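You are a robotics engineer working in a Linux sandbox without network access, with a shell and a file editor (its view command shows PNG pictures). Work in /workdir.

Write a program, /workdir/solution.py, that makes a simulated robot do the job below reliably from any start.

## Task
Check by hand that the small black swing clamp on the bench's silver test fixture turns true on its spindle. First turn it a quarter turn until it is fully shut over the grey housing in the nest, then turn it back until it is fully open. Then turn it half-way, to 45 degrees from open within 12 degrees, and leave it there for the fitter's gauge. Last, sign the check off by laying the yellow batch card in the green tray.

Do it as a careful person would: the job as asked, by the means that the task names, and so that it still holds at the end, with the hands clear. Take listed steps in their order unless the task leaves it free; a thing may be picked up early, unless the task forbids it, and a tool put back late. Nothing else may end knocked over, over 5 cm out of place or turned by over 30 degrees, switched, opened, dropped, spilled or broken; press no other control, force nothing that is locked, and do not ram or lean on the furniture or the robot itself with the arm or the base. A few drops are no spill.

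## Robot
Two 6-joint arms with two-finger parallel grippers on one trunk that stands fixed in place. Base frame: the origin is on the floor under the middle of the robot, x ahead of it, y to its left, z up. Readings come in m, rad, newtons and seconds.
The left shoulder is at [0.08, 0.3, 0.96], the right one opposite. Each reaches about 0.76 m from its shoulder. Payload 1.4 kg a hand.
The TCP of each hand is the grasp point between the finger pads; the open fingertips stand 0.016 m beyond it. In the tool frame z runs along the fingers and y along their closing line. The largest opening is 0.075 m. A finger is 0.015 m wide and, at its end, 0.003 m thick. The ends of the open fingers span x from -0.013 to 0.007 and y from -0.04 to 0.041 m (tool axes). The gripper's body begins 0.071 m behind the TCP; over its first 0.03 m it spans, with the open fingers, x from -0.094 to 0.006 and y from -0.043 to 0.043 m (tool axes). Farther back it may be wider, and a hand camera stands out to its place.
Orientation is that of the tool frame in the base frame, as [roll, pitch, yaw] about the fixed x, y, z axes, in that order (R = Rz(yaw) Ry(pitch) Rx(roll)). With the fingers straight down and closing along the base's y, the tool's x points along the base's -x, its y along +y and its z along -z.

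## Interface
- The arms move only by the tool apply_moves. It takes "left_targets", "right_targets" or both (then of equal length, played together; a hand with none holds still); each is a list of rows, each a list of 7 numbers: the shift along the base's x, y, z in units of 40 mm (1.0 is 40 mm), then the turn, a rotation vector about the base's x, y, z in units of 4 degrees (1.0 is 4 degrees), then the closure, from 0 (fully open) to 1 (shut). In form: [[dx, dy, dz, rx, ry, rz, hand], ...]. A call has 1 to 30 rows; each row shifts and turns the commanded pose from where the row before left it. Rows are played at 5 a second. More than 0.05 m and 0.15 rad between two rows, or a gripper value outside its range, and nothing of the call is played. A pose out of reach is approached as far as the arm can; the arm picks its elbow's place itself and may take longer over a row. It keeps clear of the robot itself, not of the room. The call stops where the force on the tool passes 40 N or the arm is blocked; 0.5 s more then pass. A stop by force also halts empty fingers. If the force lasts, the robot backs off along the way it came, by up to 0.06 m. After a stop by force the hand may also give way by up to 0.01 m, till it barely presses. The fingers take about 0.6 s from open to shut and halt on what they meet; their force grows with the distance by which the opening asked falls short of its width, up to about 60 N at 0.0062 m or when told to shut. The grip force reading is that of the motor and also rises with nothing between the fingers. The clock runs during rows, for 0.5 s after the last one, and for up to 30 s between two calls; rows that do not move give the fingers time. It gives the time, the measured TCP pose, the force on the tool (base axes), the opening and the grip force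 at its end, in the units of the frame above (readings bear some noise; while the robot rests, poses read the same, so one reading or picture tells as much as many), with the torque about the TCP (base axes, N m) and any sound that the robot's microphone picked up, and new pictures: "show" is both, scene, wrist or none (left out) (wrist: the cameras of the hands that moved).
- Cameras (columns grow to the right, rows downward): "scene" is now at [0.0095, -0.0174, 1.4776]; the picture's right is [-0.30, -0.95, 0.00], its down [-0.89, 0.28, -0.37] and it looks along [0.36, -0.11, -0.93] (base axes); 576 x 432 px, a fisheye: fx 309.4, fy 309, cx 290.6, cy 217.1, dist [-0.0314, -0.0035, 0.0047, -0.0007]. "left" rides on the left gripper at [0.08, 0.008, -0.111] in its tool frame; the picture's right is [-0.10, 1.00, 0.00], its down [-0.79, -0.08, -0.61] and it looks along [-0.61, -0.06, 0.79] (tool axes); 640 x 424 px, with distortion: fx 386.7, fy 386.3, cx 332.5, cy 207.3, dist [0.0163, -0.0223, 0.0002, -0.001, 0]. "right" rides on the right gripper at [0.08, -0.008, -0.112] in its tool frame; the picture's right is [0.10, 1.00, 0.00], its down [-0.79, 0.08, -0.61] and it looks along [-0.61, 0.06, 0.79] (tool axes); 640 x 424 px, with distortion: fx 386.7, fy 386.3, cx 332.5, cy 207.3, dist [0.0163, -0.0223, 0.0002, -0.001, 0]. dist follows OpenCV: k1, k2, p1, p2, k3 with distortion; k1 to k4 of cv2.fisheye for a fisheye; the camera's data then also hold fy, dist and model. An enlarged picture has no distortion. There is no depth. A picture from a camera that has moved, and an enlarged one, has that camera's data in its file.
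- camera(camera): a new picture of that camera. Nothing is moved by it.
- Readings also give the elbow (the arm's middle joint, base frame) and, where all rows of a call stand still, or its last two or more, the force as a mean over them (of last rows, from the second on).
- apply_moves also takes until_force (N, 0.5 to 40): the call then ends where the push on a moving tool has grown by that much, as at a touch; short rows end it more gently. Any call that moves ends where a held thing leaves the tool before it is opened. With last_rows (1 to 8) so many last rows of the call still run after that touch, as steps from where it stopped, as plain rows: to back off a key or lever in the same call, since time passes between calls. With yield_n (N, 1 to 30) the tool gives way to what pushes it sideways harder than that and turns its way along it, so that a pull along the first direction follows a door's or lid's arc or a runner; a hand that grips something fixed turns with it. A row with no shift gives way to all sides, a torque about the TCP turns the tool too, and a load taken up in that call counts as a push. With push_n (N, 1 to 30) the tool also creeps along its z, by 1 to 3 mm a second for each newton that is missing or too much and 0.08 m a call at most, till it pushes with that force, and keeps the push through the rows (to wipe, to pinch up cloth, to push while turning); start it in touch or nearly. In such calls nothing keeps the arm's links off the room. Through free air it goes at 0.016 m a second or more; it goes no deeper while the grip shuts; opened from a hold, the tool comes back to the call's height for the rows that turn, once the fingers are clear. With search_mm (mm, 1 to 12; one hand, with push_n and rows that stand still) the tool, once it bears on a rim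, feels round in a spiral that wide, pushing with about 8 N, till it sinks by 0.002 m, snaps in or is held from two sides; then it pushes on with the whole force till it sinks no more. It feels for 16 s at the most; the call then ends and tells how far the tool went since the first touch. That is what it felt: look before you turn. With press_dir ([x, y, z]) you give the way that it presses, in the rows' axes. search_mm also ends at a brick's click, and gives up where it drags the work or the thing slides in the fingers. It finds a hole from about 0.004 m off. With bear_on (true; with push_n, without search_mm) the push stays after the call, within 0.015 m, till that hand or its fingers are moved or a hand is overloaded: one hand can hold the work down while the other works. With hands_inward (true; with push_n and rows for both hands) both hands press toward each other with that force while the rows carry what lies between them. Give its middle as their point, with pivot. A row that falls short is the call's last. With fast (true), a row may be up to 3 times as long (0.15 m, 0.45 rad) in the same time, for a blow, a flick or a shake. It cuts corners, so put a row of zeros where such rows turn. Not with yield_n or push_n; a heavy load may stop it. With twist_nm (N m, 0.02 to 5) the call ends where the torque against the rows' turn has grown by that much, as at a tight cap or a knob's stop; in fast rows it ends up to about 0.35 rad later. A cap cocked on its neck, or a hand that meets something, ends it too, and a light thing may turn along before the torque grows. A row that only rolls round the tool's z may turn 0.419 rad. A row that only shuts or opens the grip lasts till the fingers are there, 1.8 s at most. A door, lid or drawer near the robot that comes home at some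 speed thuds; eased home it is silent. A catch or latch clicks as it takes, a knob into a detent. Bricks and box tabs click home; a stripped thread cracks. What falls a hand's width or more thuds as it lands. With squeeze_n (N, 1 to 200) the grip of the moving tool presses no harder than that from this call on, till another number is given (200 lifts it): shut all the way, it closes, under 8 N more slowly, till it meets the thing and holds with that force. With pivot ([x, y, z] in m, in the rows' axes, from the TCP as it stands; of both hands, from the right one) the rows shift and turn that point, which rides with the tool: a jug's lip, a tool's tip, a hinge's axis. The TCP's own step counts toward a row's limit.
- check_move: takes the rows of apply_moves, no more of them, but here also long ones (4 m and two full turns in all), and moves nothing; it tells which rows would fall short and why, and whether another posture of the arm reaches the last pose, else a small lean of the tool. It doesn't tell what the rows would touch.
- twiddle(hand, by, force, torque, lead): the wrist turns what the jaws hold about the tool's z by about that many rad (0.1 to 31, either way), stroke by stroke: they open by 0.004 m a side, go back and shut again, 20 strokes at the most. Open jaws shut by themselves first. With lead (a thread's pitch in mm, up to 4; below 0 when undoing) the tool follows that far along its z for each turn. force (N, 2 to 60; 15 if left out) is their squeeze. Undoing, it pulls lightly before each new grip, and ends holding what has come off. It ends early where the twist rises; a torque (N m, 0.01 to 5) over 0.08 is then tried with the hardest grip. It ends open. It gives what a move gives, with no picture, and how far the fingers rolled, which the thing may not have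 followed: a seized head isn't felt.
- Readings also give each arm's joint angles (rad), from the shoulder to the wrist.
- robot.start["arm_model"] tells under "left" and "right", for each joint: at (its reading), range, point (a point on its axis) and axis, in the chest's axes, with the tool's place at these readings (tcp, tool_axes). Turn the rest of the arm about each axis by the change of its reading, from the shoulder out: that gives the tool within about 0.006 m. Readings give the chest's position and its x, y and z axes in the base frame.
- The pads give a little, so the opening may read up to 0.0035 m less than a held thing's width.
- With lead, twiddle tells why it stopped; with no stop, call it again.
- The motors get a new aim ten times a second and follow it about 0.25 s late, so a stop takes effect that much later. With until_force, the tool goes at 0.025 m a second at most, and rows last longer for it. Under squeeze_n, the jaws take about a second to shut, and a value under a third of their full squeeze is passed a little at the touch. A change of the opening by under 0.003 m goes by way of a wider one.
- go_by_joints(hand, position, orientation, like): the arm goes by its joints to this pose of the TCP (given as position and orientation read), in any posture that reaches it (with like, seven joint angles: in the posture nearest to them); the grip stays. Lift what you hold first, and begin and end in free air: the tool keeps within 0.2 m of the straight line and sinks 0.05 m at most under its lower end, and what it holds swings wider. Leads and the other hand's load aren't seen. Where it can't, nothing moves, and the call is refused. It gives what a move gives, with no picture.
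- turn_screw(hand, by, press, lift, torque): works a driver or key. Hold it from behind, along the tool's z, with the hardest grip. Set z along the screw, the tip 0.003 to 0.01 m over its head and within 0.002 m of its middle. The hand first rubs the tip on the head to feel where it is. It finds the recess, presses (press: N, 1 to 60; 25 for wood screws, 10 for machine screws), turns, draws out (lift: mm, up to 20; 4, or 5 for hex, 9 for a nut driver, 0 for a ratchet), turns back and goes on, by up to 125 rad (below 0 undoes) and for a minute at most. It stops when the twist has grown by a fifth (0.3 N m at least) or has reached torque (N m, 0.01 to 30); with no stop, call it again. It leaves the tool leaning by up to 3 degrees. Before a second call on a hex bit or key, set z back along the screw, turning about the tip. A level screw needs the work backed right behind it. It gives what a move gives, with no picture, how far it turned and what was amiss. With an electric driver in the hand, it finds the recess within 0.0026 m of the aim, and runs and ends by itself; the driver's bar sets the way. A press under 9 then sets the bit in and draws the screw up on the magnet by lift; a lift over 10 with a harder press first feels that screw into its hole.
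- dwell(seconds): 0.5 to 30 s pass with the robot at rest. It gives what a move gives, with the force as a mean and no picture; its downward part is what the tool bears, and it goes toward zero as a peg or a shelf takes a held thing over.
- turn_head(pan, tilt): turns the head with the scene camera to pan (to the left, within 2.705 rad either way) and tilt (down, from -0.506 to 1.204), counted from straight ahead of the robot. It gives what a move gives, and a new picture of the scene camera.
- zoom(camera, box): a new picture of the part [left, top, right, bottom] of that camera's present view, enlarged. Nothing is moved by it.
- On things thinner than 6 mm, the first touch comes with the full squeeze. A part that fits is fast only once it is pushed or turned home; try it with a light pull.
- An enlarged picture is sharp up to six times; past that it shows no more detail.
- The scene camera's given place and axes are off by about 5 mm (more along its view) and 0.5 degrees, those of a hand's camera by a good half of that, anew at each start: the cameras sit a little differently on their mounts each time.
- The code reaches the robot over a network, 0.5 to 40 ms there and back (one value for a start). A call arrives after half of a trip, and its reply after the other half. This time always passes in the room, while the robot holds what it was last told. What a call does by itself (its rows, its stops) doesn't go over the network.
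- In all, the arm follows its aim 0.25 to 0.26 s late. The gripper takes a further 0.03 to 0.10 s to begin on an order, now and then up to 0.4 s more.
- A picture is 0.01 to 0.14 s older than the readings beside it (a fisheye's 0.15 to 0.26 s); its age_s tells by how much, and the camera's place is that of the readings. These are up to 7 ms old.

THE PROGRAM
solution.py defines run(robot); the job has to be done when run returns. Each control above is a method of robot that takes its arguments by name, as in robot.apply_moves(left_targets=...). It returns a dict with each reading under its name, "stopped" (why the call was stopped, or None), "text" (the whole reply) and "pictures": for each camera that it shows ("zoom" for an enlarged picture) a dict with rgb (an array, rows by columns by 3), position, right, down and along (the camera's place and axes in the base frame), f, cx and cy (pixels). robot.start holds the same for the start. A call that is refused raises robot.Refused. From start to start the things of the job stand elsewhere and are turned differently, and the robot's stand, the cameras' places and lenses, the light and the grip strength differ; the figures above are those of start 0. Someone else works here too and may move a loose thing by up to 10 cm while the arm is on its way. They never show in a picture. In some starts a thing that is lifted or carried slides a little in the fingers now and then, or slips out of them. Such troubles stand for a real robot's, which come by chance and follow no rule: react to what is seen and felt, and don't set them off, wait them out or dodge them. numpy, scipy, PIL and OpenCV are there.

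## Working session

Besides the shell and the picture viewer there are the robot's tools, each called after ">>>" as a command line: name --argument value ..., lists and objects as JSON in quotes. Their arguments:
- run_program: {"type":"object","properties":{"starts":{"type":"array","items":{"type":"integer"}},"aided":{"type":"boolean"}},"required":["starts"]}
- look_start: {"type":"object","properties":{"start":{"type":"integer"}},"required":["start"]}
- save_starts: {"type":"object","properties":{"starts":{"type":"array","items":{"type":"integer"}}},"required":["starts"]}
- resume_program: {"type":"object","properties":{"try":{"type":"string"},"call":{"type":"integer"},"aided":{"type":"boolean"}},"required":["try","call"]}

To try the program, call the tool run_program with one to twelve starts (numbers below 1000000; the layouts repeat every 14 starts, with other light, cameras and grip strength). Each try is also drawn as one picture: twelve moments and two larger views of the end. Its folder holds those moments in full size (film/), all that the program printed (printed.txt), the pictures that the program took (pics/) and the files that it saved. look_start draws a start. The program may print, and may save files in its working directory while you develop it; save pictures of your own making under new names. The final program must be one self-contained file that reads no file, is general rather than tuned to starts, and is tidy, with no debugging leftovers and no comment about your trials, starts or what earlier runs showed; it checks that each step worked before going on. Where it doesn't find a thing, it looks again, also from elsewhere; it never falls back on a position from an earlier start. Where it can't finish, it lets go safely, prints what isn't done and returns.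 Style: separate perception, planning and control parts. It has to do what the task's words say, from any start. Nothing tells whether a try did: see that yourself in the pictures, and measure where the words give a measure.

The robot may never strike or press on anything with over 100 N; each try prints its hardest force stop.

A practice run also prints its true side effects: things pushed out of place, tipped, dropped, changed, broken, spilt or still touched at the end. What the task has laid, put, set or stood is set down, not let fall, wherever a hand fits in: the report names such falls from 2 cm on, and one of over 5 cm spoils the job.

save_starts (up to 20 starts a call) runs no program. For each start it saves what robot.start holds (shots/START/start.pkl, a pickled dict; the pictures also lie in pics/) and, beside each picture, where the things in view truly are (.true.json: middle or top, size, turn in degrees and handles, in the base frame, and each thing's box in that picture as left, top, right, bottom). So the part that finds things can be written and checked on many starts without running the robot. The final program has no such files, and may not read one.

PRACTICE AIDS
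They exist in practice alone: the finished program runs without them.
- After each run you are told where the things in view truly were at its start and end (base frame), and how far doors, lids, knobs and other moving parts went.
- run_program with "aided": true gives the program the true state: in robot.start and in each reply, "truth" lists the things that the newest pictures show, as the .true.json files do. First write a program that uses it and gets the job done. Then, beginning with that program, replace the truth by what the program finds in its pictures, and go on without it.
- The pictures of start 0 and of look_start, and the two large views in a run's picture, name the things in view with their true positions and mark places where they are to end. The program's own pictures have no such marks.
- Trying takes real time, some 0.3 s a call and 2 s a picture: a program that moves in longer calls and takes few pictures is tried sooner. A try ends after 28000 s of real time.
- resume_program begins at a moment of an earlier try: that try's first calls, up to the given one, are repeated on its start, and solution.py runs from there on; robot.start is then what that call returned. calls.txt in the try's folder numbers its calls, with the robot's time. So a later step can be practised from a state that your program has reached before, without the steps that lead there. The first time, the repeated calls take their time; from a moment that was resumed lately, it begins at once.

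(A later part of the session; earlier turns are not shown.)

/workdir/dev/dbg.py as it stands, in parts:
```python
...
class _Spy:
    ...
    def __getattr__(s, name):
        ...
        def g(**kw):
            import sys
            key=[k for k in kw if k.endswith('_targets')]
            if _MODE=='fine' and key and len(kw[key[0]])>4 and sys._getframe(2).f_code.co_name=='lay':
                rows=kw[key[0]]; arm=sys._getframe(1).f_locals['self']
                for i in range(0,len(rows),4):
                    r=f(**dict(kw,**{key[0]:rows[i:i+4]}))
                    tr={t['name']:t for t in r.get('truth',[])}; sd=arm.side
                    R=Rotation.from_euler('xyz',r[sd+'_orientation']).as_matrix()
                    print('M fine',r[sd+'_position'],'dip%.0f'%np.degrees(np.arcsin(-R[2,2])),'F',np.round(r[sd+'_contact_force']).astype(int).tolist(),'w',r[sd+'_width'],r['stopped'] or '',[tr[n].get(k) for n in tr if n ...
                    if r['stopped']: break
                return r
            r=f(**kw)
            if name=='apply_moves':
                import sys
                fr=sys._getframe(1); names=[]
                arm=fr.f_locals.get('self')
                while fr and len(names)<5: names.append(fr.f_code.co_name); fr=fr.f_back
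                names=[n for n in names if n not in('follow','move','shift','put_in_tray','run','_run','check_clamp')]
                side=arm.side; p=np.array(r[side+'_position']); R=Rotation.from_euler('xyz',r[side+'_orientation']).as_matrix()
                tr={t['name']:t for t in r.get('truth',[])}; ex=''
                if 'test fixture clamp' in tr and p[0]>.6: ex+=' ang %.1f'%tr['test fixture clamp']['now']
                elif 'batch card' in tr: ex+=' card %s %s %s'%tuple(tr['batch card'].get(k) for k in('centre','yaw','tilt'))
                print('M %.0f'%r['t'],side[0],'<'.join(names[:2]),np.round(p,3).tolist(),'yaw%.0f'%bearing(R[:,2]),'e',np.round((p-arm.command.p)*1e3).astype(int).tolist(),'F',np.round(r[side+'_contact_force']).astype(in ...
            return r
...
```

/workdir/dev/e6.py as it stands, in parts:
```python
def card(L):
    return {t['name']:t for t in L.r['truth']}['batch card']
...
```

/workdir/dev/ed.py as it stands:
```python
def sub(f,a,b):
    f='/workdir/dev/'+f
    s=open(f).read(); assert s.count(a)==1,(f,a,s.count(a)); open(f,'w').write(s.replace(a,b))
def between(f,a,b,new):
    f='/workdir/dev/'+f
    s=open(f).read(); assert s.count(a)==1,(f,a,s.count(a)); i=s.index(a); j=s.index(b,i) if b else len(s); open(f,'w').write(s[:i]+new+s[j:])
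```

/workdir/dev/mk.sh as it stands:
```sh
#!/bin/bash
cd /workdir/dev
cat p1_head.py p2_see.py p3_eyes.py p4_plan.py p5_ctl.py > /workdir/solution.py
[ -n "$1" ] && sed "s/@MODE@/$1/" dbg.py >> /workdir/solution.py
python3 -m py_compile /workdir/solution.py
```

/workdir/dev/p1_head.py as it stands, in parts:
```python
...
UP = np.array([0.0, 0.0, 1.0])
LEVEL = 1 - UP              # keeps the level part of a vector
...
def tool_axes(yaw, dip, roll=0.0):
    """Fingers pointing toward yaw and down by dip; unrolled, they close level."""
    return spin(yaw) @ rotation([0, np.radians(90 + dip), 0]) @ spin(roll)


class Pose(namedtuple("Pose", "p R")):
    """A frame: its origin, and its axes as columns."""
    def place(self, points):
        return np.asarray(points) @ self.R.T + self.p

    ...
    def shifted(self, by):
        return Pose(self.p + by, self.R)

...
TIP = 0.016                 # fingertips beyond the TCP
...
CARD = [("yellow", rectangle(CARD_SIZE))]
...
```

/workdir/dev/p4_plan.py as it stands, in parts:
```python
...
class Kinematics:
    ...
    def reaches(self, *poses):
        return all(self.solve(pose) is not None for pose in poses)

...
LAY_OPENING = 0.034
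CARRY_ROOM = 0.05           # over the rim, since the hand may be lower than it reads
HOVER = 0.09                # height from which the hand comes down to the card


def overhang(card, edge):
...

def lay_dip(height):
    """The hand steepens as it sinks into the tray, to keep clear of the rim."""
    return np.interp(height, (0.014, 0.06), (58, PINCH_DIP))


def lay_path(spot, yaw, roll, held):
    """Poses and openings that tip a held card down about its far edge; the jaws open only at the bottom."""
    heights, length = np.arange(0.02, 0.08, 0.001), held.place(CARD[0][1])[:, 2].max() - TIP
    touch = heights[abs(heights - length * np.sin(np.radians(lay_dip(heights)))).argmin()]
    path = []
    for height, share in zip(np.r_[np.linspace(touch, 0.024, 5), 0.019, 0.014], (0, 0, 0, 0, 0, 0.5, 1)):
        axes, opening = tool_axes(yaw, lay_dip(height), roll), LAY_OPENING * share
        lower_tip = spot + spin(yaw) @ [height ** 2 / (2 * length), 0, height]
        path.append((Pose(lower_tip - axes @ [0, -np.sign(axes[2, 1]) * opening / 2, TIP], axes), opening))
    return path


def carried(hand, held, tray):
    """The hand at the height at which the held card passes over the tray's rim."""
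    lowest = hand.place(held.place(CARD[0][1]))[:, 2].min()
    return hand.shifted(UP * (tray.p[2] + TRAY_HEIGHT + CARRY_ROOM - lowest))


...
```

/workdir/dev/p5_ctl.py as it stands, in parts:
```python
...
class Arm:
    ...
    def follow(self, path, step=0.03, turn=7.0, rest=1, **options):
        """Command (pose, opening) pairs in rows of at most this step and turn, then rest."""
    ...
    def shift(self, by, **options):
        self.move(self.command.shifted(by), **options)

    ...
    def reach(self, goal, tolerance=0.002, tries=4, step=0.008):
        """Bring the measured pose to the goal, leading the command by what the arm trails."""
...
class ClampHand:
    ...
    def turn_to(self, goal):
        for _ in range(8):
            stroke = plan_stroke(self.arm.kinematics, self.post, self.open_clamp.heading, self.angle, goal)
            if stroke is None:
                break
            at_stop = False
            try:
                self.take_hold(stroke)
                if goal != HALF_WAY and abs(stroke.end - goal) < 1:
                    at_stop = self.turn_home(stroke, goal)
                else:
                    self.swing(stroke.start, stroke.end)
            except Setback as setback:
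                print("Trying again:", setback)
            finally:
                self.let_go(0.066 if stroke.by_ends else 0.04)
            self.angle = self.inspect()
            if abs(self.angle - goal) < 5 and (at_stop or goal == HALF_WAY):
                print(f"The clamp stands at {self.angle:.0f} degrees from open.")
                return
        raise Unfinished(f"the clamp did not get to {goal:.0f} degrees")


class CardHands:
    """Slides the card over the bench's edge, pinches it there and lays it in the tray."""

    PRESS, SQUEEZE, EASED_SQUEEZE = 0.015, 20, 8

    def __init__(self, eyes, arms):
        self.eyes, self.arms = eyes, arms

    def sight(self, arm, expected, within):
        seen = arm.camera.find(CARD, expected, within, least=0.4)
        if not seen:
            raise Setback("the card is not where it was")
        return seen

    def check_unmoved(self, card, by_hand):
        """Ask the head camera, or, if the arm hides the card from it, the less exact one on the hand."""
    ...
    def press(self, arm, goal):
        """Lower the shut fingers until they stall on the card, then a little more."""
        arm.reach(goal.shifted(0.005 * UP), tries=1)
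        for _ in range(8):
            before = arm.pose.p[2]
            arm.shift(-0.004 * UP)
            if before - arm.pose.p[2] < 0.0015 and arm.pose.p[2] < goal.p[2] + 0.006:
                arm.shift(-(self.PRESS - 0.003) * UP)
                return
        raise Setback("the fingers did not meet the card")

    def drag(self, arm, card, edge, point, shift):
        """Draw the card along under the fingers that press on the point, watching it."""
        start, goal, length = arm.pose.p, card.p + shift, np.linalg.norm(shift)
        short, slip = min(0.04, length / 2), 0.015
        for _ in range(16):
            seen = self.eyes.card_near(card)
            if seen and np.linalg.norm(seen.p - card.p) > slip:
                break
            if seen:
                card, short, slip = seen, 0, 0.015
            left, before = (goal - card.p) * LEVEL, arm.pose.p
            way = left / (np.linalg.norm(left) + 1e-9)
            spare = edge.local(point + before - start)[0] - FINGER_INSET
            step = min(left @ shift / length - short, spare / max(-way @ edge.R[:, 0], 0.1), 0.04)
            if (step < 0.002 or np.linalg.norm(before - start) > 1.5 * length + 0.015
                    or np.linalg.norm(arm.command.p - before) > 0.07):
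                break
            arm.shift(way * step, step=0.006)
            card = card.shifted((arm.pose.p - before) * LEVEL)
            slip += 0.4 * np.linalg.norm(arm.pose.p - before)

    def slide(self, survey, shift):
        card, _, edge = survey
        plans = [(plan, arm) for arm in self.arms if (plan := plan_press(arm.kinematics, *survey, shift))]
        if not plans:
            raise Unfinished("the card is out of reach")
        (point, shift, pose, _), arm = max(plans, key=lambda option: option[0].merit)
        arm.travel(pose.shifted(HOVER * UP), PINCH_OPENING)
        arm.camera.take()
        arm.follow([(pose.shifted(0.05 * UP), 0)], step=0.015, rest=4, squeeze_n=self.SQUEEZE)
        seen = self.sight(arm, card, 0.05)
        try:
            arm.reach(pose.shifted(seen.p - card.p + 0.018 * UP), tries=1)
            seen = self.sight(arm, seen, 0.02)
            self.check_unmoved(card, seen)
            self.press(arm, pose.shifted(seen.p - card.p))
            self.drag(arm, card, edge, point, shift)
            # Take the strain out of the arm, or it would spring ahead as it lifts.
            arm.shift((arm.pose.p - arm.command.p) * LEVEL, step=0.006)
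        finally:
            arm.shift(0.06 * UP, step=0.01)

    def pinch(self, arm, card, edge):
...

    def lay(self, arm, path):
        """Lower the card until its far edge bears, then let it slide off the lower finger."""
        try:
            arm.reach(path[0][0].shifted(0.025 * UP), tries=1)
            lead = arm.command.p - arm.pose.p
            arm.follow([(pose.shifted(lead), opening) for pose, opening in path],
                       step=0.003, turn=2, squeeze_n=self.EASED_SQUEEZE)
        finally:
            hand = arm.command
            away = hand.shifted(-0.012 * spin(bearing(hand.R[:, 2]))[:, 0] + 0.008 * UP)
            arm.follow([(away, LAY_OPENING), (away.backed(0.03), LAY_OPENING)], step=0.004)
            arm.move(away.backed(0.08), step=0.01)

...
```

View /workdir/runs/032_start4/film.png

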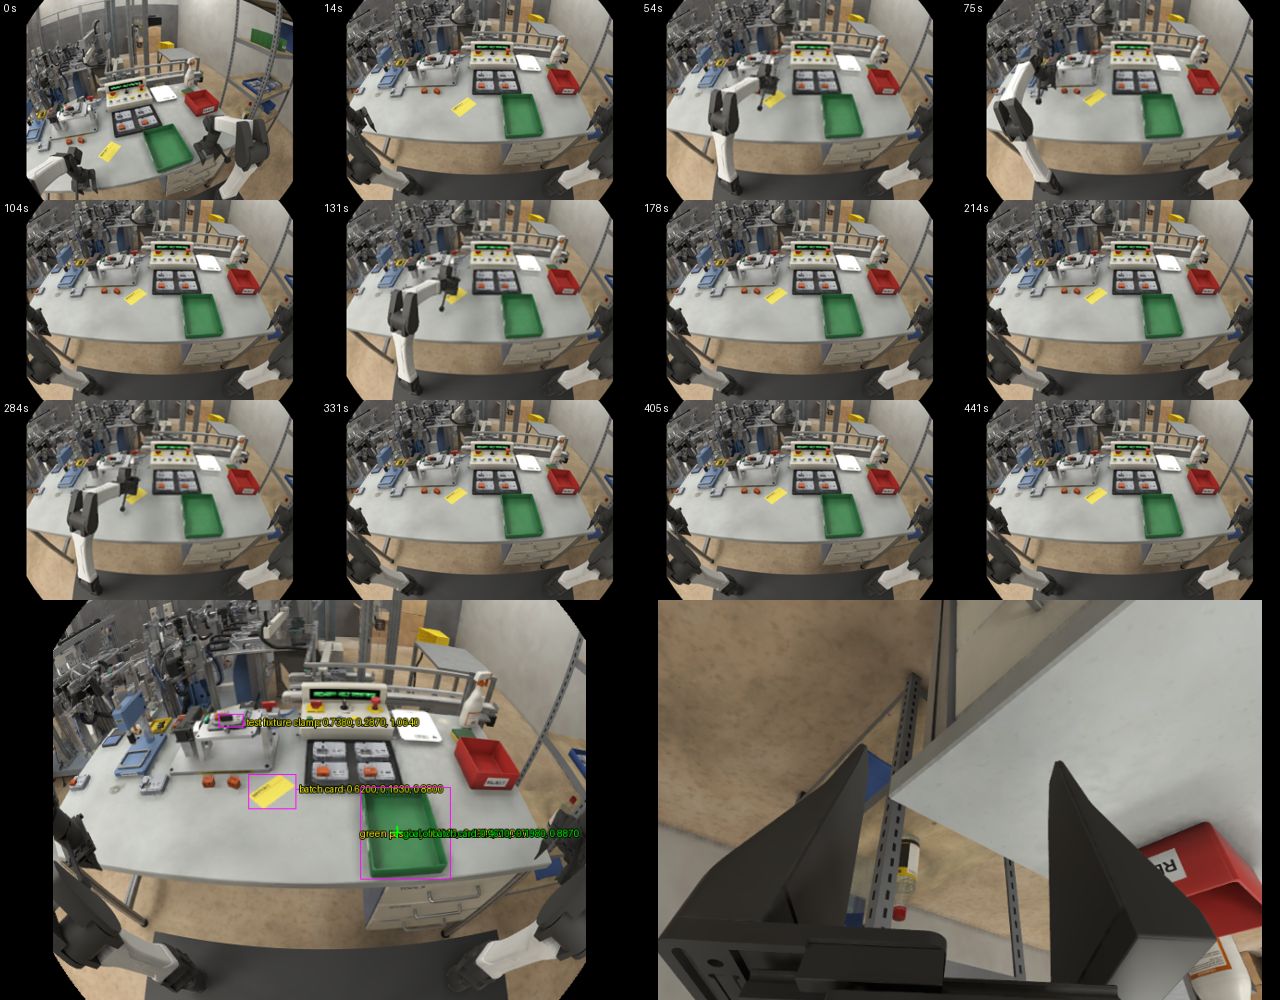

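```bash
cd /workdir/dev; cat t21.py; grep -E "drag<slide|press<slide" ../runs/032_start4/log.txt | grep -B1 drag | cut -c1-140 | head -40
```

```text
import re,glob,numpy as np,ast
rows=[]
for f in sorted(glob.glob('/workdir/runs/0[23]*_start*/log.txt')):
    cur=[];free=None
    for l in open(f):
        m=re.match(r'M (\d+) (\w) (\S+) (\[.*?\]) yaw(\S+) e (\[.*?\]) F (\[.*?\]).* el(\S+).*card (\[.*?\])',l)
        if not m: continue
        p,e,F,c=(np.array(ast.literal_eval(m[i])) for i in(4,6,7,9))
        if m[3]=='reach<press': free=e[2]
        if m[3].startswith('press'): cur=[(p,e,F,c,float(m[8]))]
        elif m[3].startswith('drag') and cur: cur.append((p,e,F,c,float(m[8])))
        elif len(cur)>1:
            k=min(len(cur)-1,2)
            d=np.linalg.norm((cur[k][0]-cur[0][0])[:2]); dc=np.linalg.norm((cur[k][3]-cur[0][3])[:2])
            if d>.03: rows.append((round(dc/d,2),f.split('/')[3],m[2],'x%.2f'%cur[0][0][0],'el',cur[0][4],'free',int(free),'e',[int(a[1][2]) for a in cur[:k+1]],'Fz',[int(a[2][2]) for a in cur[:k+1]]))
            cur=[]
for r in sorted(rows): print(*r)
M 55 l press<slide [0.625, 0.173, 0.893] yaw-18 e [6, -3, 19] F [0, 0, 3] Tz 0.03 w 0.0 el1.26     ang 0.0
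M 58 l drag<slide [0.595, 0.172, 0.892] yaw-18 e [16, -3, 18] F [5, -1, 2] Tz -0.07 w 0.0 el1.52     card [0.599, 0.168, 0.88] -44.0 0
--
M 90 l press<slide [0.637, 0.169, 0.893] yaw-17 e [6, -4, 15] F [5, 0, 2] Tz 0.05 w 0.0009 el1.18     ang 0.0
M 92 l drag<slide [0.603, 0.171, 0.892] yaw-18 e [12, -3, 14] F [5, -1, 2] Tz -0.03 w 0.0009 el1.46     ang 0.0
--
M 127 l press<slide [0.647, 0.166, 0.893] yaw-18 e [8, -5, 20] F [4, 0, 4] Tz 0.04 w 0.0 el1.12     ang 0.0
M 130 l drag<slide [0.614, 0.166, 0.892] yaw-18 e [16, -4, 19] F [6, -1, 3] Tz -0.14 w 0.0 el1.41     ang 0.0
--
M 164 l press<slide [0.654, 0.168, 0.892] yaw-18 e [8, -3, 23] F [1, 0, 3] Tz 0.03 w 0.0 el1.23     ang 0.0
M 166 l drag<slide [0.623, 0.168, 0.891] yaw-18 e [17, -3, 22] F [6, 0, 2] Tz -0.04 w 0.0 el1.50     ang 0.0
--
M 200 l press<slide [0.654, 0.168, 0.892] yaw-18 e [9, -4, 25] F [0, 0, 4] Tz 0.08 w 0.0 el1.22     ang 0.0
M 202 l drag<slide [0.623, 0.167, 0.891] yaw-18 e [18, -4, 24] F [5, -1, 2] Tz -0.1 w 0.0 el1.49     ang 0.0
--
M 240 l press<slide [0.656, 0.167, 0.892] yaw-18 e [10, -4, 26] F [0, -1, 4] Tz 0.05 w 0.0 el1.23     ang 0.0
M 242 l drag<slide [0.625, 0.166, 0.891] yaw-18 e [19, -5, 26] F [5, -1, 4] Tz -0.01 w 0.0 el1.49     ang 0.0
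--
M 280 l press<slide [0.655, 0.167, 0.891] yaw-18 e [10, -5, 27] F [0, -1, 3] Tz 0.05 w 0.0007 el1.24     ang 0.0
M 282 l drag<slide [0.623, 0.167, 0.891] yaw-18 e [18, -5, 26] F [5, -2, 4] Tz -0.07 w 0.0005 el1.50     ang 0.0
--
M 317 l press<slide [0.651, 0.166, 0.891] yaw-18 e [8, -5, 22] F [0, 0, 3] Tz 0.06 w 0.0 el1.23     ang 0.0
M 319 l drag<slide [0.621, 0.165, 0.891] yaw-18 e [18, -6, 22] F [4, 0, 3] Tz -0.09 w 0.0 el1.49     ang 0.0
--
M 355 l press<slide [0.652, 0.166, 0.892] yaw-17 e [7, -5, 16] F [3, -1, 3] Tz 0.06 w 0.0 el1.23     ang 0.0
M 357 l drag<slide [0.617, 0.167, 0.892] yaw-18 e [12, -5, 16] F [4, -1, 2] Tz -0.04 w 0.0 el1.49     ang 0.0
--
M 391 l press<slide [0.652, 0.168, 0.892] yaw-18 e [7, -5, 23] F [0, 0, 3] Tz 0.05 w 0.0 el1.22     ang 0.0
M 394 l drag<slide [0.622, 0.167, 0.891] yaw-18 e [16, -6, 22] F [5, 0, 3] Tz -0.04 w 0.0 el1.48     ang 0.0
--
M 427 l press<slide [0.651, 0.168, 0.893] yaw-18 e [6, -5, 15] F [2, 0, 2] Tz 0.05 w 0.0 el1.21     ang 0.0
M 430 l drag<slide [0.616, 0.168, 0.892] yaw-19 e [11, -4, 14] F [7, 0, 1] Tz -0.05 w 0.0 el1.49     ang 0.0
```

```bash
cd /workdir/dev; python3 t21.py | cut -c1-130; ls ../runs/032_start4/pics | head -30; grep -n "" ../runs/032_start4/calls.txt | sed -n 14,36p
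```

```text
0.29 027_start16 r x0.56 el 0.99 free -8 e [-1, -1, -2] Fz [3, 1, 1]
0.43 027_start16 r x0.53 el 1.01 free -7 e [2, 2, 2] Fz [4, 1, 2]
0.49 027_start16 l x0.39 el 1.21 free -6 e [0, 1, 1] Fz [4, 2, 2]
0.51 027_start16 r x0.48 el 0.99 free -6 e [4, 3, 3] Fz [5, 2, 2]
0.53 026_start25 l x0.51 el 1.19 free -4 e [3, 3, 3] Fz [4, 0, 1]
0.65 022_start25 l x0.48 el 1.21 free 3 e [11, 11, 11] Fz [3, 2, 3]
0.66 029_start39 l x0.51 el 1.2 free -4 e [10, 11, 10] Fz [6, 2, 3]
0.69 026_start25 l x0.40 el 1.32 free -1 e [7, 7, 7] Fz [5, 3, 2]
0.74 022_start30 l x0.54 el 1.03 free 10 e [17, 18, 18] Fz [6, 2, 3]
0.74 026_start21 l x0.45 el 1.42 free 6 e [13, 15, 15] Fz [6, 4, 5]
0.76 022_start21 l x0.54 el 1.14 free 6 e [13, 14, 14] Fz [7, 4, 3]
0.76 022_start28 l x0.45 el 0.97 free 5 e [10, 11, 11] Fz [5, 4, 4]
0.77 022_start24 l x0.48 el 1.01 free 6 e [16, 17, 17] Fz [5, 4, 4]
0.77 026_start26 l x0.41 el 1.47 free -1 e [8, 8, 8] Fz [6, 3, 2]
0.77 027_start49 l x0.58 el 1.04 free -3 e [5, 6, 5] Fz [7, 4, 3]
0.77 027_start68 l x0.51 el 1.24 free 11 e [18, 18, 17] Fz [3, 3, 2]
0.77 029_start35 l x0.58 el 1.07 free 9 e [32, 33, 33] Fz [10, 6, 5]
0.78 026_start21 l x0.58 el 1.08 free 9 e [35, 37, 37] Fz [10, 6, 5]
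0.78 027_start25 l x0.51 el 1.22 free 0 e [11, 11, 11] Fz [6, 3, 2]
0.78 029_start38 l x0.51 el 1.04 free 7 e [22, 24, 24] Fz [9, 5, 4]
0.79 032_start103 l x0.47 el 1.26 free 4 e [19, 18, 17] Fz [8, 5, 5]
0.8 022_start22 l x0.43 el 1.43 free 4 e [11, 10, 10] Fz [5, 3, 3]
0.8 026_start29 l x0.45 el 1.56 free 2 e [10, 9, 9] Fz [6, 4, 4]
0.8 029_start33 l x0.47 el 1.3 free -4 e [14, 12, 12] Fz [8, 4, 2]
0.8 029_start37 l x0.48 el 1.23 free -4 e [13, 14, 14] Fz [9, 6, 6]
0.8 032_start33 l x0.47 el 1.29 free -3 e [17, 16, 16] Fz [9, 4, 4]
0.81 022_start31 r x0.51 el 1.09 free 8 e [16, 16, 16] Fz [9, 4, 5]
0.82 031_start103 l x0.48 el 1.27 free 7 e [23, 21, 21] Fz [10, 5, 5]
0.83 022_start20 l x0.46 el 1.41 free 4 e [14, 14, 14] Fz [7, 4, 5]
0.83 022_start26 l x0.45 el 1.38 free -1 e [12, 12, 12] Fz [7, 4, 4]
0.83 026_start20 l x0.46 el 1.38 free 0 e [10, 10, 11] Fz [5, 4, 4]
0.83 026_start28 r x0.46 el 1.07 free 7 e [13, 14, 14] Fz [6, 3, 5]
0.83 029_start34 l x0.54 el 1.05 free 7 e [22, 23, 23] Fz [8, 6, 5]
0.83 031_start110 l x0.41 el 1.48 free 3 e [19, 18, 18] Fz [11, 6, 6]
0.84 022_start27 l x0.45 el 1.55 free 5 e [14, 15, 15] Fz [5, 6, 5]
0.84 026_start22 l x0.46 el 1.32 free 6 e [16, 15, 15] Fz [8, 5, 5]
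0.84 029_start36 l x0.45 el 1.37 free -5 e [13, 12, 12] Fz [8, 4, 4]
0.85 022_start22 l x0.45 el 1.33 free 6 e [15, 14, 14] Fz [6, 4, 5]
0.85 022_start23 l x0.51 el 1.16 free 5 e [12, 13, 13] Fz [4, 4, 5]
0.85 026_start21 l x0.45 el 1.43 free 7 e [16, 18, 18] Fz [8, 6, 6]
0.85 027_start21 l x0.54 el 1.16 free 4 e [11, 12, 12] Fz [7, 4, 4]
0.85 029_start16 r x0.56 el 1.06 free 9 e [22, 23, 22] Fz [6, 3, 2]
0.85 029_start40 l x0.41 el 1.51 free 0 e [16, 15, 15] Fz [8, 4, 5]
0.86 027_start41 l x0.47 el 1.45 free 6 e [14, 15, 15] Fz [9, 5, 5]
0.86 031_start101 r x0.44 el 1.37 free 6 e [24, 24, 24] Fz [12, 6, 7]
0.87 027_start60 l x0.56 el 1.18 free 7 e [15, 14, 14] Fz [6, 3, 2]
0.87 029_start32 l x0.57 el 1.2 free -7 e [13, 13, 13] Fz [5, 2, 3]
0.88 032_start101 r x0.44 el 1.37 free 5 e [21, 21, 22] Fz [9, 7, 6]
000_left.json
000_left.png
000_right.json
000_right.png
000_scene.json
000_scene.png
006_scene.json
006_scene.png
008_scene.json
008_scene.png
009_zoom.json
009_zoom.png
010_scene.json
010_scene.png
011_zoom.json
011_zoom.png
014_left.json
014_left.png
016_left.json
016_left.png
020_scene.json
020_scene.png
021_zoom.json
021_zoom.png
024_left.json
024_left.png
026_left.json
026_left.png
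029_left.json
029_left.png
14:14 26.0 s camera
15:15 28.4 s apply_moves
16:16 34.6 s apply_moves
17:17 34.6 s camera
18:18 34.7 s zoom
19:19 44.1 s apply_moves
20:20 44.1 s camera
21:21 47.1 s apply_moves
22:22 47.1 s camera
23:23 49.2 s apply_moves
24:24 49.3 s camera
25:25 50.0 s zoom
26:26 51.4 s apply_moves
27:27 52.4 s apply_moves
28:28 53.3 s apply_moves
29:29 54.2 s apply_moves
30:30 55.2 s apply_moves
31:31 55.2 s zoom
32:32 57.5 s apply_moves
33:33 57.6 s zoom
34:34 59.0 s apply_moves
35:35 61.1 s apply_moves
36:36 62.7 s apply_moves
```

```bash
cd /workdir/dev; cat > /tmp/e.py <<'EOF'
from ed import *
between('p4_plan.py','def lay_path(spot','def carried(','''def lay_path(spot, yaw, roll, held):
    """Poses and openings that let a held card down, from where its far edge bears."""
    heights = np.arange(0.02, 0.08, 0.001)
    far_edge = heights - (held.place(CARD[0][1])[:, 2].max() - TIP) * np.sin(np.radians(lay_dip(heights)))
    path = []
    for step, height in enumerate(np.linspace(heights[abs(far_edge).argmin()], 0.014, 7)):
        axes, opening = tool_axes(yaw, lay_dip(height), roll), LAY_OPENING * (step / 6) ** 1.5
        lower_tip = [0, -np.sign(axes[2, 1]) * opening / 2, TIP]
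        path.append((Pose(spot + UP * height - axes @ lower_tip, axes), opening))
    return path


''')
sub('p4_plan.py','''def lay_dip(height):''','''def press_depth(kinematics, point, force):
    """How far below a surface to aim for this force; the arm gives more the farther it reaches."""
    return force * max(np.linalg.norm((point - kinematics.shoulder) * LEVEL), 0.39) ** 2 / SHOULDER_STIFFNESS


def lay_dip(height):''')
sub('p4_plan.py','''HOVER = 0.09                # height from which the hand comes down to the card
''','''HOVER = 0.09                # height from which the hand comes down to the card
SHOULDER_STIFFNESS = 60     # N m per rad
''')
sub('p5_ctl.py','''    PRESS, SQUEEZE, EASED_SQUEEZE = 0.015, 20, 8

    def __init__(self, eyes, arms):
        self.eyes, self.arms = eyes, arms
''','''    SQUEEZE, LEAST_PRESS, MOST_PRESS = 20, 6, 12

    def __init__(self, eyes, arms):
        self.eyes, self.arms = eyes, arms
        self.force = self.LEAST_PRESS
''')
sub('p5_ctl.py',"arm.shift(-(self.PRESS - 0.003) * UP)","arm.shift((0.003 - press_depth(arm.kinematics, arm.pose.p, self.force)) * UP, step=0.01)")
sub('p5_ctl.py','''np.linalg.norm(seen.p - card.p) > slip:
                break
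''','''np.linalg.norm(seen.p - card.p) > slip:
                self.force = min(self.force + 2, self.MOST_PRESS)
                break
''')
sub('p5_ctl.py','''np.linalg.norm(arm.command.p - before) > 0.07):
                break
            arm.shift(way * step, step=0.006)
''','''np.linalg.norm((arm.command.p - before) * LEVEL) > 0.065):
                break
            now, then = (press_depth(arm.kinematics, before + way * along, self.force) for along in (0, step))
            arm.shift(way * step + UP * (now - then), step=0.006)
''')
sub('p5_ctl.py','''            arm.shift(0.06 * UP, step=0.01)
''','''            arm.shift((arm.pose.p[2] + 0.045 - arm.command.p[2]) * UP, step=0.01)
''')
between('p5_ctl.py','    def lay(self, arm, path):','        finally:\n            hand = arm.command\n            away','''    def touch_down(self, arm, expected):
        """Lower the held card until its far edge bears; by how much the command led the hand before."""
        arm.reach(expected.shifted(0.035 * UP), tries=1)
        lead = arm.command.p - arm.pose.p
        while arm.pose.p[2] > expected.p[2] - 0.025 and (arm.pose.p + lead - arm.command.p)[2] < 0.008:
            arm.shift(-0.005 * UP)
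        return lead

    def lay(self, arm, path):
        """Set the card's far edge down, then let its near edge slide off the lower finger."""
        try:
            lead = self.touch_down(arm, path[0][0])
            early = arm.pose.p[2] - path[0][0].p[2]
            rises = np.linspace(early, min(early, 0), len(path))
            arm.follow([(pose.shifted(lead + rise * UP), opening) for (pose, opening), rise in zip(path, rises)],
                       step=0.003, turn=2)
''')
EOF
PYTHONPATH=. python3 /tmp/e.py; sed -i "s/sys._getframe(2).f_code.co_name=='lay'/sys._getframe(2).f_code.co_name=='lay'/" dbg.py; ./mk.sh fine
```

```text
(no output)
```

>>> run_program --starts '[4,103,101,16,49,68]' --aided true

```text
start 4: the program ran to its end; ended at 172 s after 120 calls; force stops 0; side effects: none; picture: runs/033_start4/film.png
truly, at the start (base frame, m): test fixture clamp middle [0.738, 0.287, 1.064], turned to 0.0 degrees (shut 90.0, open 0.0); batch card middle [0.533, 0.107, 0.88], turned -44.0 degrees; green pass tray middle [0.461, -0.198, 0.902], turned -179.0 degrees; top drawer middle [0.552, -0.405, 0.676], slid to 0.0 (shut 0.0, open 0.42); terminal block middle [0.645, 0.284, 0.893], turned -114.0 degrees; terminal block middle [0.65, 0.374, 0.893], turned -87.0 degrees; terminal block middle [0.67, 0.008, 0.905], turned -90.0 degrees; switch housing middle [0.682, -0.158, 0.896], turned -87.0 degrees; terminal block middle [0.669, -0.137, 0.905], turned -87.0 degrees
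truly, at the end (base frame, m): test fixture clamp middle [0.738, 0.287, 1.064], turned to 0.0 degrees (shut 90.0, open 0.0); batch card middle [0.463, -0.213, 0.884], turned -89.0 degrees; green pass tray middle [0.46, -0.197, 0.902], turned -179.0 degrees
truly, parts that move: test fixture clamp turns from 90 (shut) to 0 (open) degrees: 0 at the start, 0 to 0 on the way, 0 at the end; top drawer slides from 0 (shut) to 420 (open) mm: 0 at the start, 0 to 0 on the way, 0 at the end; test fixture tilting table turns from 0 (shut) to 65 (open) degrees: 0 at the start, 0 to 0 on the way, 0 at the end; station button slides from 0 (shut) to 4 (open) mm: -0 at the start, -0 to -0 on the way, -0 at the end; index button slides from 0 (shut) to 4 (open) mm: -0 at the start, -0 to -0 on the way, -0 at the end; test button slides from 0 (shut) to 4 (open) mm: -0 at the start, -0 to -0 on the way, -0 at the end
The card lies in the tray.
Done.

start 103: the program ran to its end; ended at 126 s after 89 calls; force stops 0; side effects: none; picture: runs/033_start103/film.png
truly, at the start (base frame, m): test fixture clamp middle [0.738, 0.187, 1.064], turned to 0.0 degrees (shut 90.0, open 0.0); batch card middle [0.452, 0.101, 0.88], turned -144.0 degrees; green pass tray middle [0.473, -0.199, 0.902], turned -98.0 degrees; terminal block middle [0.65, 0.315, 0.893], turned -87.0 degrees; terminal block middle [0.645, 0.225, 0.893], turned -114.0 degrees; top drawer middle [0.552, -0.505, 0.676], slid to 0.0 (shut 0.0, open 0.42); switch housing middle [0.648, 0.5, 0.892], turned -87.0 degrees; terminal block middle [0.669, -0.196, 0.905], turned -87.0 degrees; switch housing middle [0.682, -0.217, 0.896], turned -87.0 degrees
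truly, at the end (base frame, m): test fixture clamp middle [0.738, 0.187, 1.064], turned to 0.0 degrees (shut 90.0, open 0.0); batch card middle [0.478, -0.219, 0.884], turned 131.0 degrees; green pass tray middle [0.467, -0.194, 0.902], turned -98.0 degrees; switch housing middle [0.648, 0.5, 0.892], turned -87.0 degrees
truly, parts that move: test fixture clamp turns from 90 (shut) to 0 (open) degrees: 0 at the start, 0 to 0 on the way, 0 at the end; top drawer slides from 0 (shut) to 420 (open) mm: 0 at the start, 0 to 0 on the way, 0 at the end; test fixture tilting table turns from 0 (shut) to 65 (open) degrees: 0 at the start, 0 to 0 on the way, 0 at the end; test fixture clamp pad slides from 0 (shut) to 3 (open) mm: -0 at the start, -0 to -0 on the way, -0 at the end; press ram slides from -1 (shut) to 52 (open) mm: -0 at the start, -0 to -0 on the way, -0 at the end
The card lies in the tray.
Done.

start 101: the program ran to its end; ended at 149 s after 101 calls; force stops 0; side effects: none; picture: runs/033_start101/film.png
truly, at the start (base frame, m): test fixture clamp middle [0.738, 0.137, 1.064], turned to 0.0 degrees (shut 90.0, open 0.0); batch card middle [0.418, -0.078, 0.88], turned -68.0 degrees; green pass tray middle [0.478, -0.313, 0.902], turned 100.0 degrees; terminal block middle [0.65, 0.201, 0.893], turned -87.0 degrees; terminal block middle [0.645, 0.111, 0.893], turned -114.0 degrees; top drawer middle [0.552, -0.555, 0.676], slid to 0.0 (shut 0.0, open 0.42); terminal block middle [0.669, -0.31, 0.905], turned -87.0 degrees; switch housing middle [0.682, -0.331, 0.896], turned -87.0 degrees; switch housing middle [0.648, 0.45, 0.892], turned -87.0 degrees; switch housing middle [0.682, -0.187, 0.896], turned -90.0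 degrees; terminal block middle [0.67, -0.165, 0.905], turned -90.0 degrees
truly, at the end (base frame, m): test fixture clamp middle [0.738, 0.137, 1.064], turned to 0.0 degrees (shut 90.0, open 0.0); batch card middle [0.497, -0.326, 0.884], turned -97.0 degrees; green pass tray middle [0.478, -0.313, 0.902], turned 100.0 degrees; switch housing middle [0.648, 0.45, 0.892], turned -87.0 degrees
truly, parts that move: test fixture clamp turns from 90 (shut) to 0 (open) degrees: 0 at the start, 0 to 0 on the way, 0 at the end; top drawer slides from 0 (shut) to 420 (open) mm: 0 at the start, 0 to 0 on the way, 0 at the end; test fixture tilting table turns from 0 (shut) to 65 (open) degrees: 0 at the start, 0 to 0 on the way, 0 at the end; test button slides from 0 (shut) to 4 (open) mm: -0 at the start, -0 to -0 on the way, -0 at the end; test fixture clamp pad slides from 0 (shut) to 3 (open) mm: -0 at the start, -0 to -0 on the way, -0 at the end; test fixture clamp spindle slides from 0 (shut) to 8 (open) mm: 0 at the start, 0 to 0 on the way, 0 at the end; home button slides from 0 (shut) to 4 (open) mm: -0 at the start, -0 to -0 on the way, -0 at the end
Trying again: the card is not where it was
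The card lies in the tray.
Done.

start 16: the program ran to its end; ended at 193 s after 133 calls; force stops 0; side effects: none; picture: runs/033_start16/film.png
truly, at the start (base frame, m): test fixture clamp middle [0.738, 0.187, 1.064], turned to 0.0 degrees (shut 90.0, open 0.0); batch card middle [0.534, -0.011, 0.88], turned -122.0 degrees; green pass tray middle [0.447, -0.331, 0.902], turned -22.0 degrees; terminal block middle [0.65, 0.276, 0.893], turned -87.0 degrees; terminal block middle [0.645, 0.186, 0.893], turned -114.0 degrees; switch housing middle [0.648, 0.5, 0.892], turned -87.0 degrees
truly, at the end (base frame, m): test fixture clamp middle [0.738, 0.187, 1.064], turned to 0.0 degrees (shut 90.0, open 0.0); batch card middle [0.472, -0.341, 0.884], turned 174.0 degrees; green pass tray middle [0.449, -0.332, 0.902], turned -22.0 degrees; switch housing middle [0.648, 0.5, 0.892], turned -87.0 degrees
truly, parts that move: test fixture clamp turns from 90 (shut) to 0 (open) degrees: 0 at the start, 0 to 0 on the way, 0 at the end; top drawer slides from 0 (shut) to 420 (open) mm: 0 at the start, 0 to 0 on the way, 0 at the end; test fixture tilting table turns from 0 (shut) to 65 (open) degrees: 0 at the start, 0 to 0 on the way, 0 at the end; test fixture clamp pad slides from 0 (shut) to 3 (open) mm: -0 at the start, -0 to -0 on the way, -0 at the end; test button slides from 0 (shut) to 4 (open) mm: -0 at the start, -0 to -0 on the way, -0 at the end; station button slides from 0 (shut) to 4 (open) mm: -0 at the start, -0 to -0 on the way, -0 at the end; test fixture clamp spindle slides from 0 (shut) to 8 (open) mm: 0 at the start, 0 to 0 on the way, 0 at the end; marking die slides from 0 (shut) to 11 (open) mm: -0 at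 the start, -0 to -0 on the way, -0 at the end
Trying again: the card is not where it was
The card lies in the tray.
Done.

start 49: the program ran to its end; ended at 128 s after 83 calls; force stops 0; side effects: none; picture: runs/033_start49/film.png
truly, at the start (base frame, m): test fixture clamp middle [0.738, 0.287, 1.064], turned to 0.0 degrees (shut 90.0, open 0.0); batch card middle [0.531, 0.128, 0.88], turned 179.0 degrees; green pass tray middle [0.435, -0.174, 0.902], turned -77.0 degrees; top drawer middle [0.552, -0.405, 0.676], slid to 0.0 (shut 0.0, open 0.42); terminal block middle [0.645, 0.334, 0.893], turned -114.0 degrees; terminal block middle [0.65, 0.424, 0.893], turned -87.0 degrees; terminal block middle [0.67, 0.058, 0.905], turned -90.0 degrees; switch housing middle [0.682, 0.036, 0.896], turned -90.0 degrees
truly, at the end (base frame, m): test fixture clamp middle [0.738, 0.287, 1.064], turned to 0.0 degrees (shut 90.0, open 0.0); batch card middle [0.473, -0.189, 0.884], turned 112.0 degrees; green pass tray middle [0.436, -0.174, 0.902], turned -77.0 degrees; terminal block middle [0.65, 0.424, 0.893], turned -87.0 degrees; switch housing middle [0.648, 0.6, 0.892], turned -87.0 degrees
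truly, parts that move: test fixture clamp turns from 90 (shut) to 0 (open) degrees: 0 at the start, 0 to 0 on the way, 0 at the end; top drawer slides from 0 (shut) to 420 (open) mm: 0 at the start, 0 to 0 on the way, 0 at the end; test fixture tilting table turns from 0 (shut) to 65 (open) degrees: 0 at the start, 0 to 0 on the way, 0 at the end; test fixture clamp pad slides from 0 (shut) to 3 (open) mm: -0 at the start, -0 to -0 on the way, -0 at the end; station button slides from 0 (shut) to 4 (open) mm: -0 at the start, -0 to -0 on the way, -0 at the end; main switch turns from 0 (shut) to 90 (open) degrees: 90 at the start, 90 to 90 on the way, 90 at the end
The card lies in the tray.
Done.

start 68: the program ran to its end; ended at 119 s after 85 calls; force stops 0; side effects: none; picture: runs/033_start68/film.png
truly, at the start (base frame, m): test fixture clamp middle [0.738, 0.137, 1.064], turned to 0.0 degrees (shut 90.0, open 0.0); batch card middle [0.4, 0.052, 0.88], turned 59.0 degrees; green pass tray middle [0.394, -0.25, 0.902], turned -89.0 degrees; terminal block middle [0.583, 0.3, 0.893], turned -87.0 degrees; terminal block middle [0.578, 0.21, 0.893], turned -114.0 degrees; switch housing middle [0.648, 0.45, 0.892], turned -87.0 degrees
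truly, at the end (base frame, m): test fixture clamp middle [0.738, 0.137, 1.064], turned to 0.0 degrees (shut 90.0, open 0.0); batch card middle [0.394, -0.266, 0.884], turned 87.0 degrees; green pass tray middle [0.394, -0.25, 0.902], turned -89.0 degrees; terminal block middle [0.583, 0.3, 0.893], turned -87.0 degrees
truly, parts that move: test fixture clamp turns from 90 (shut) to 0 (open) degrees: 0 at the start, 0 to 0 on the way, 0 at the end; test fixture tilting table turns from 0 (shut) to 65 (open) degrees: 0 at the start, 0 to 0 on the way, 0 at the end; top drawer slides from 0 (shut) to 420 (open) mm: 0 at the start, 0 to 0 on the way, 0 at the end; test fixture clamp pad slides from 0 (shut) to 3 (open) mm: -0 at the start, -0 to -0 on the way, -0 at the end; test fixture clamp spindle slides from 0 (shut) to 8 (open) mm: 0 at the start, 0 to 0 on the way, 0 at the end
The card lies in the tray.
Done.
```

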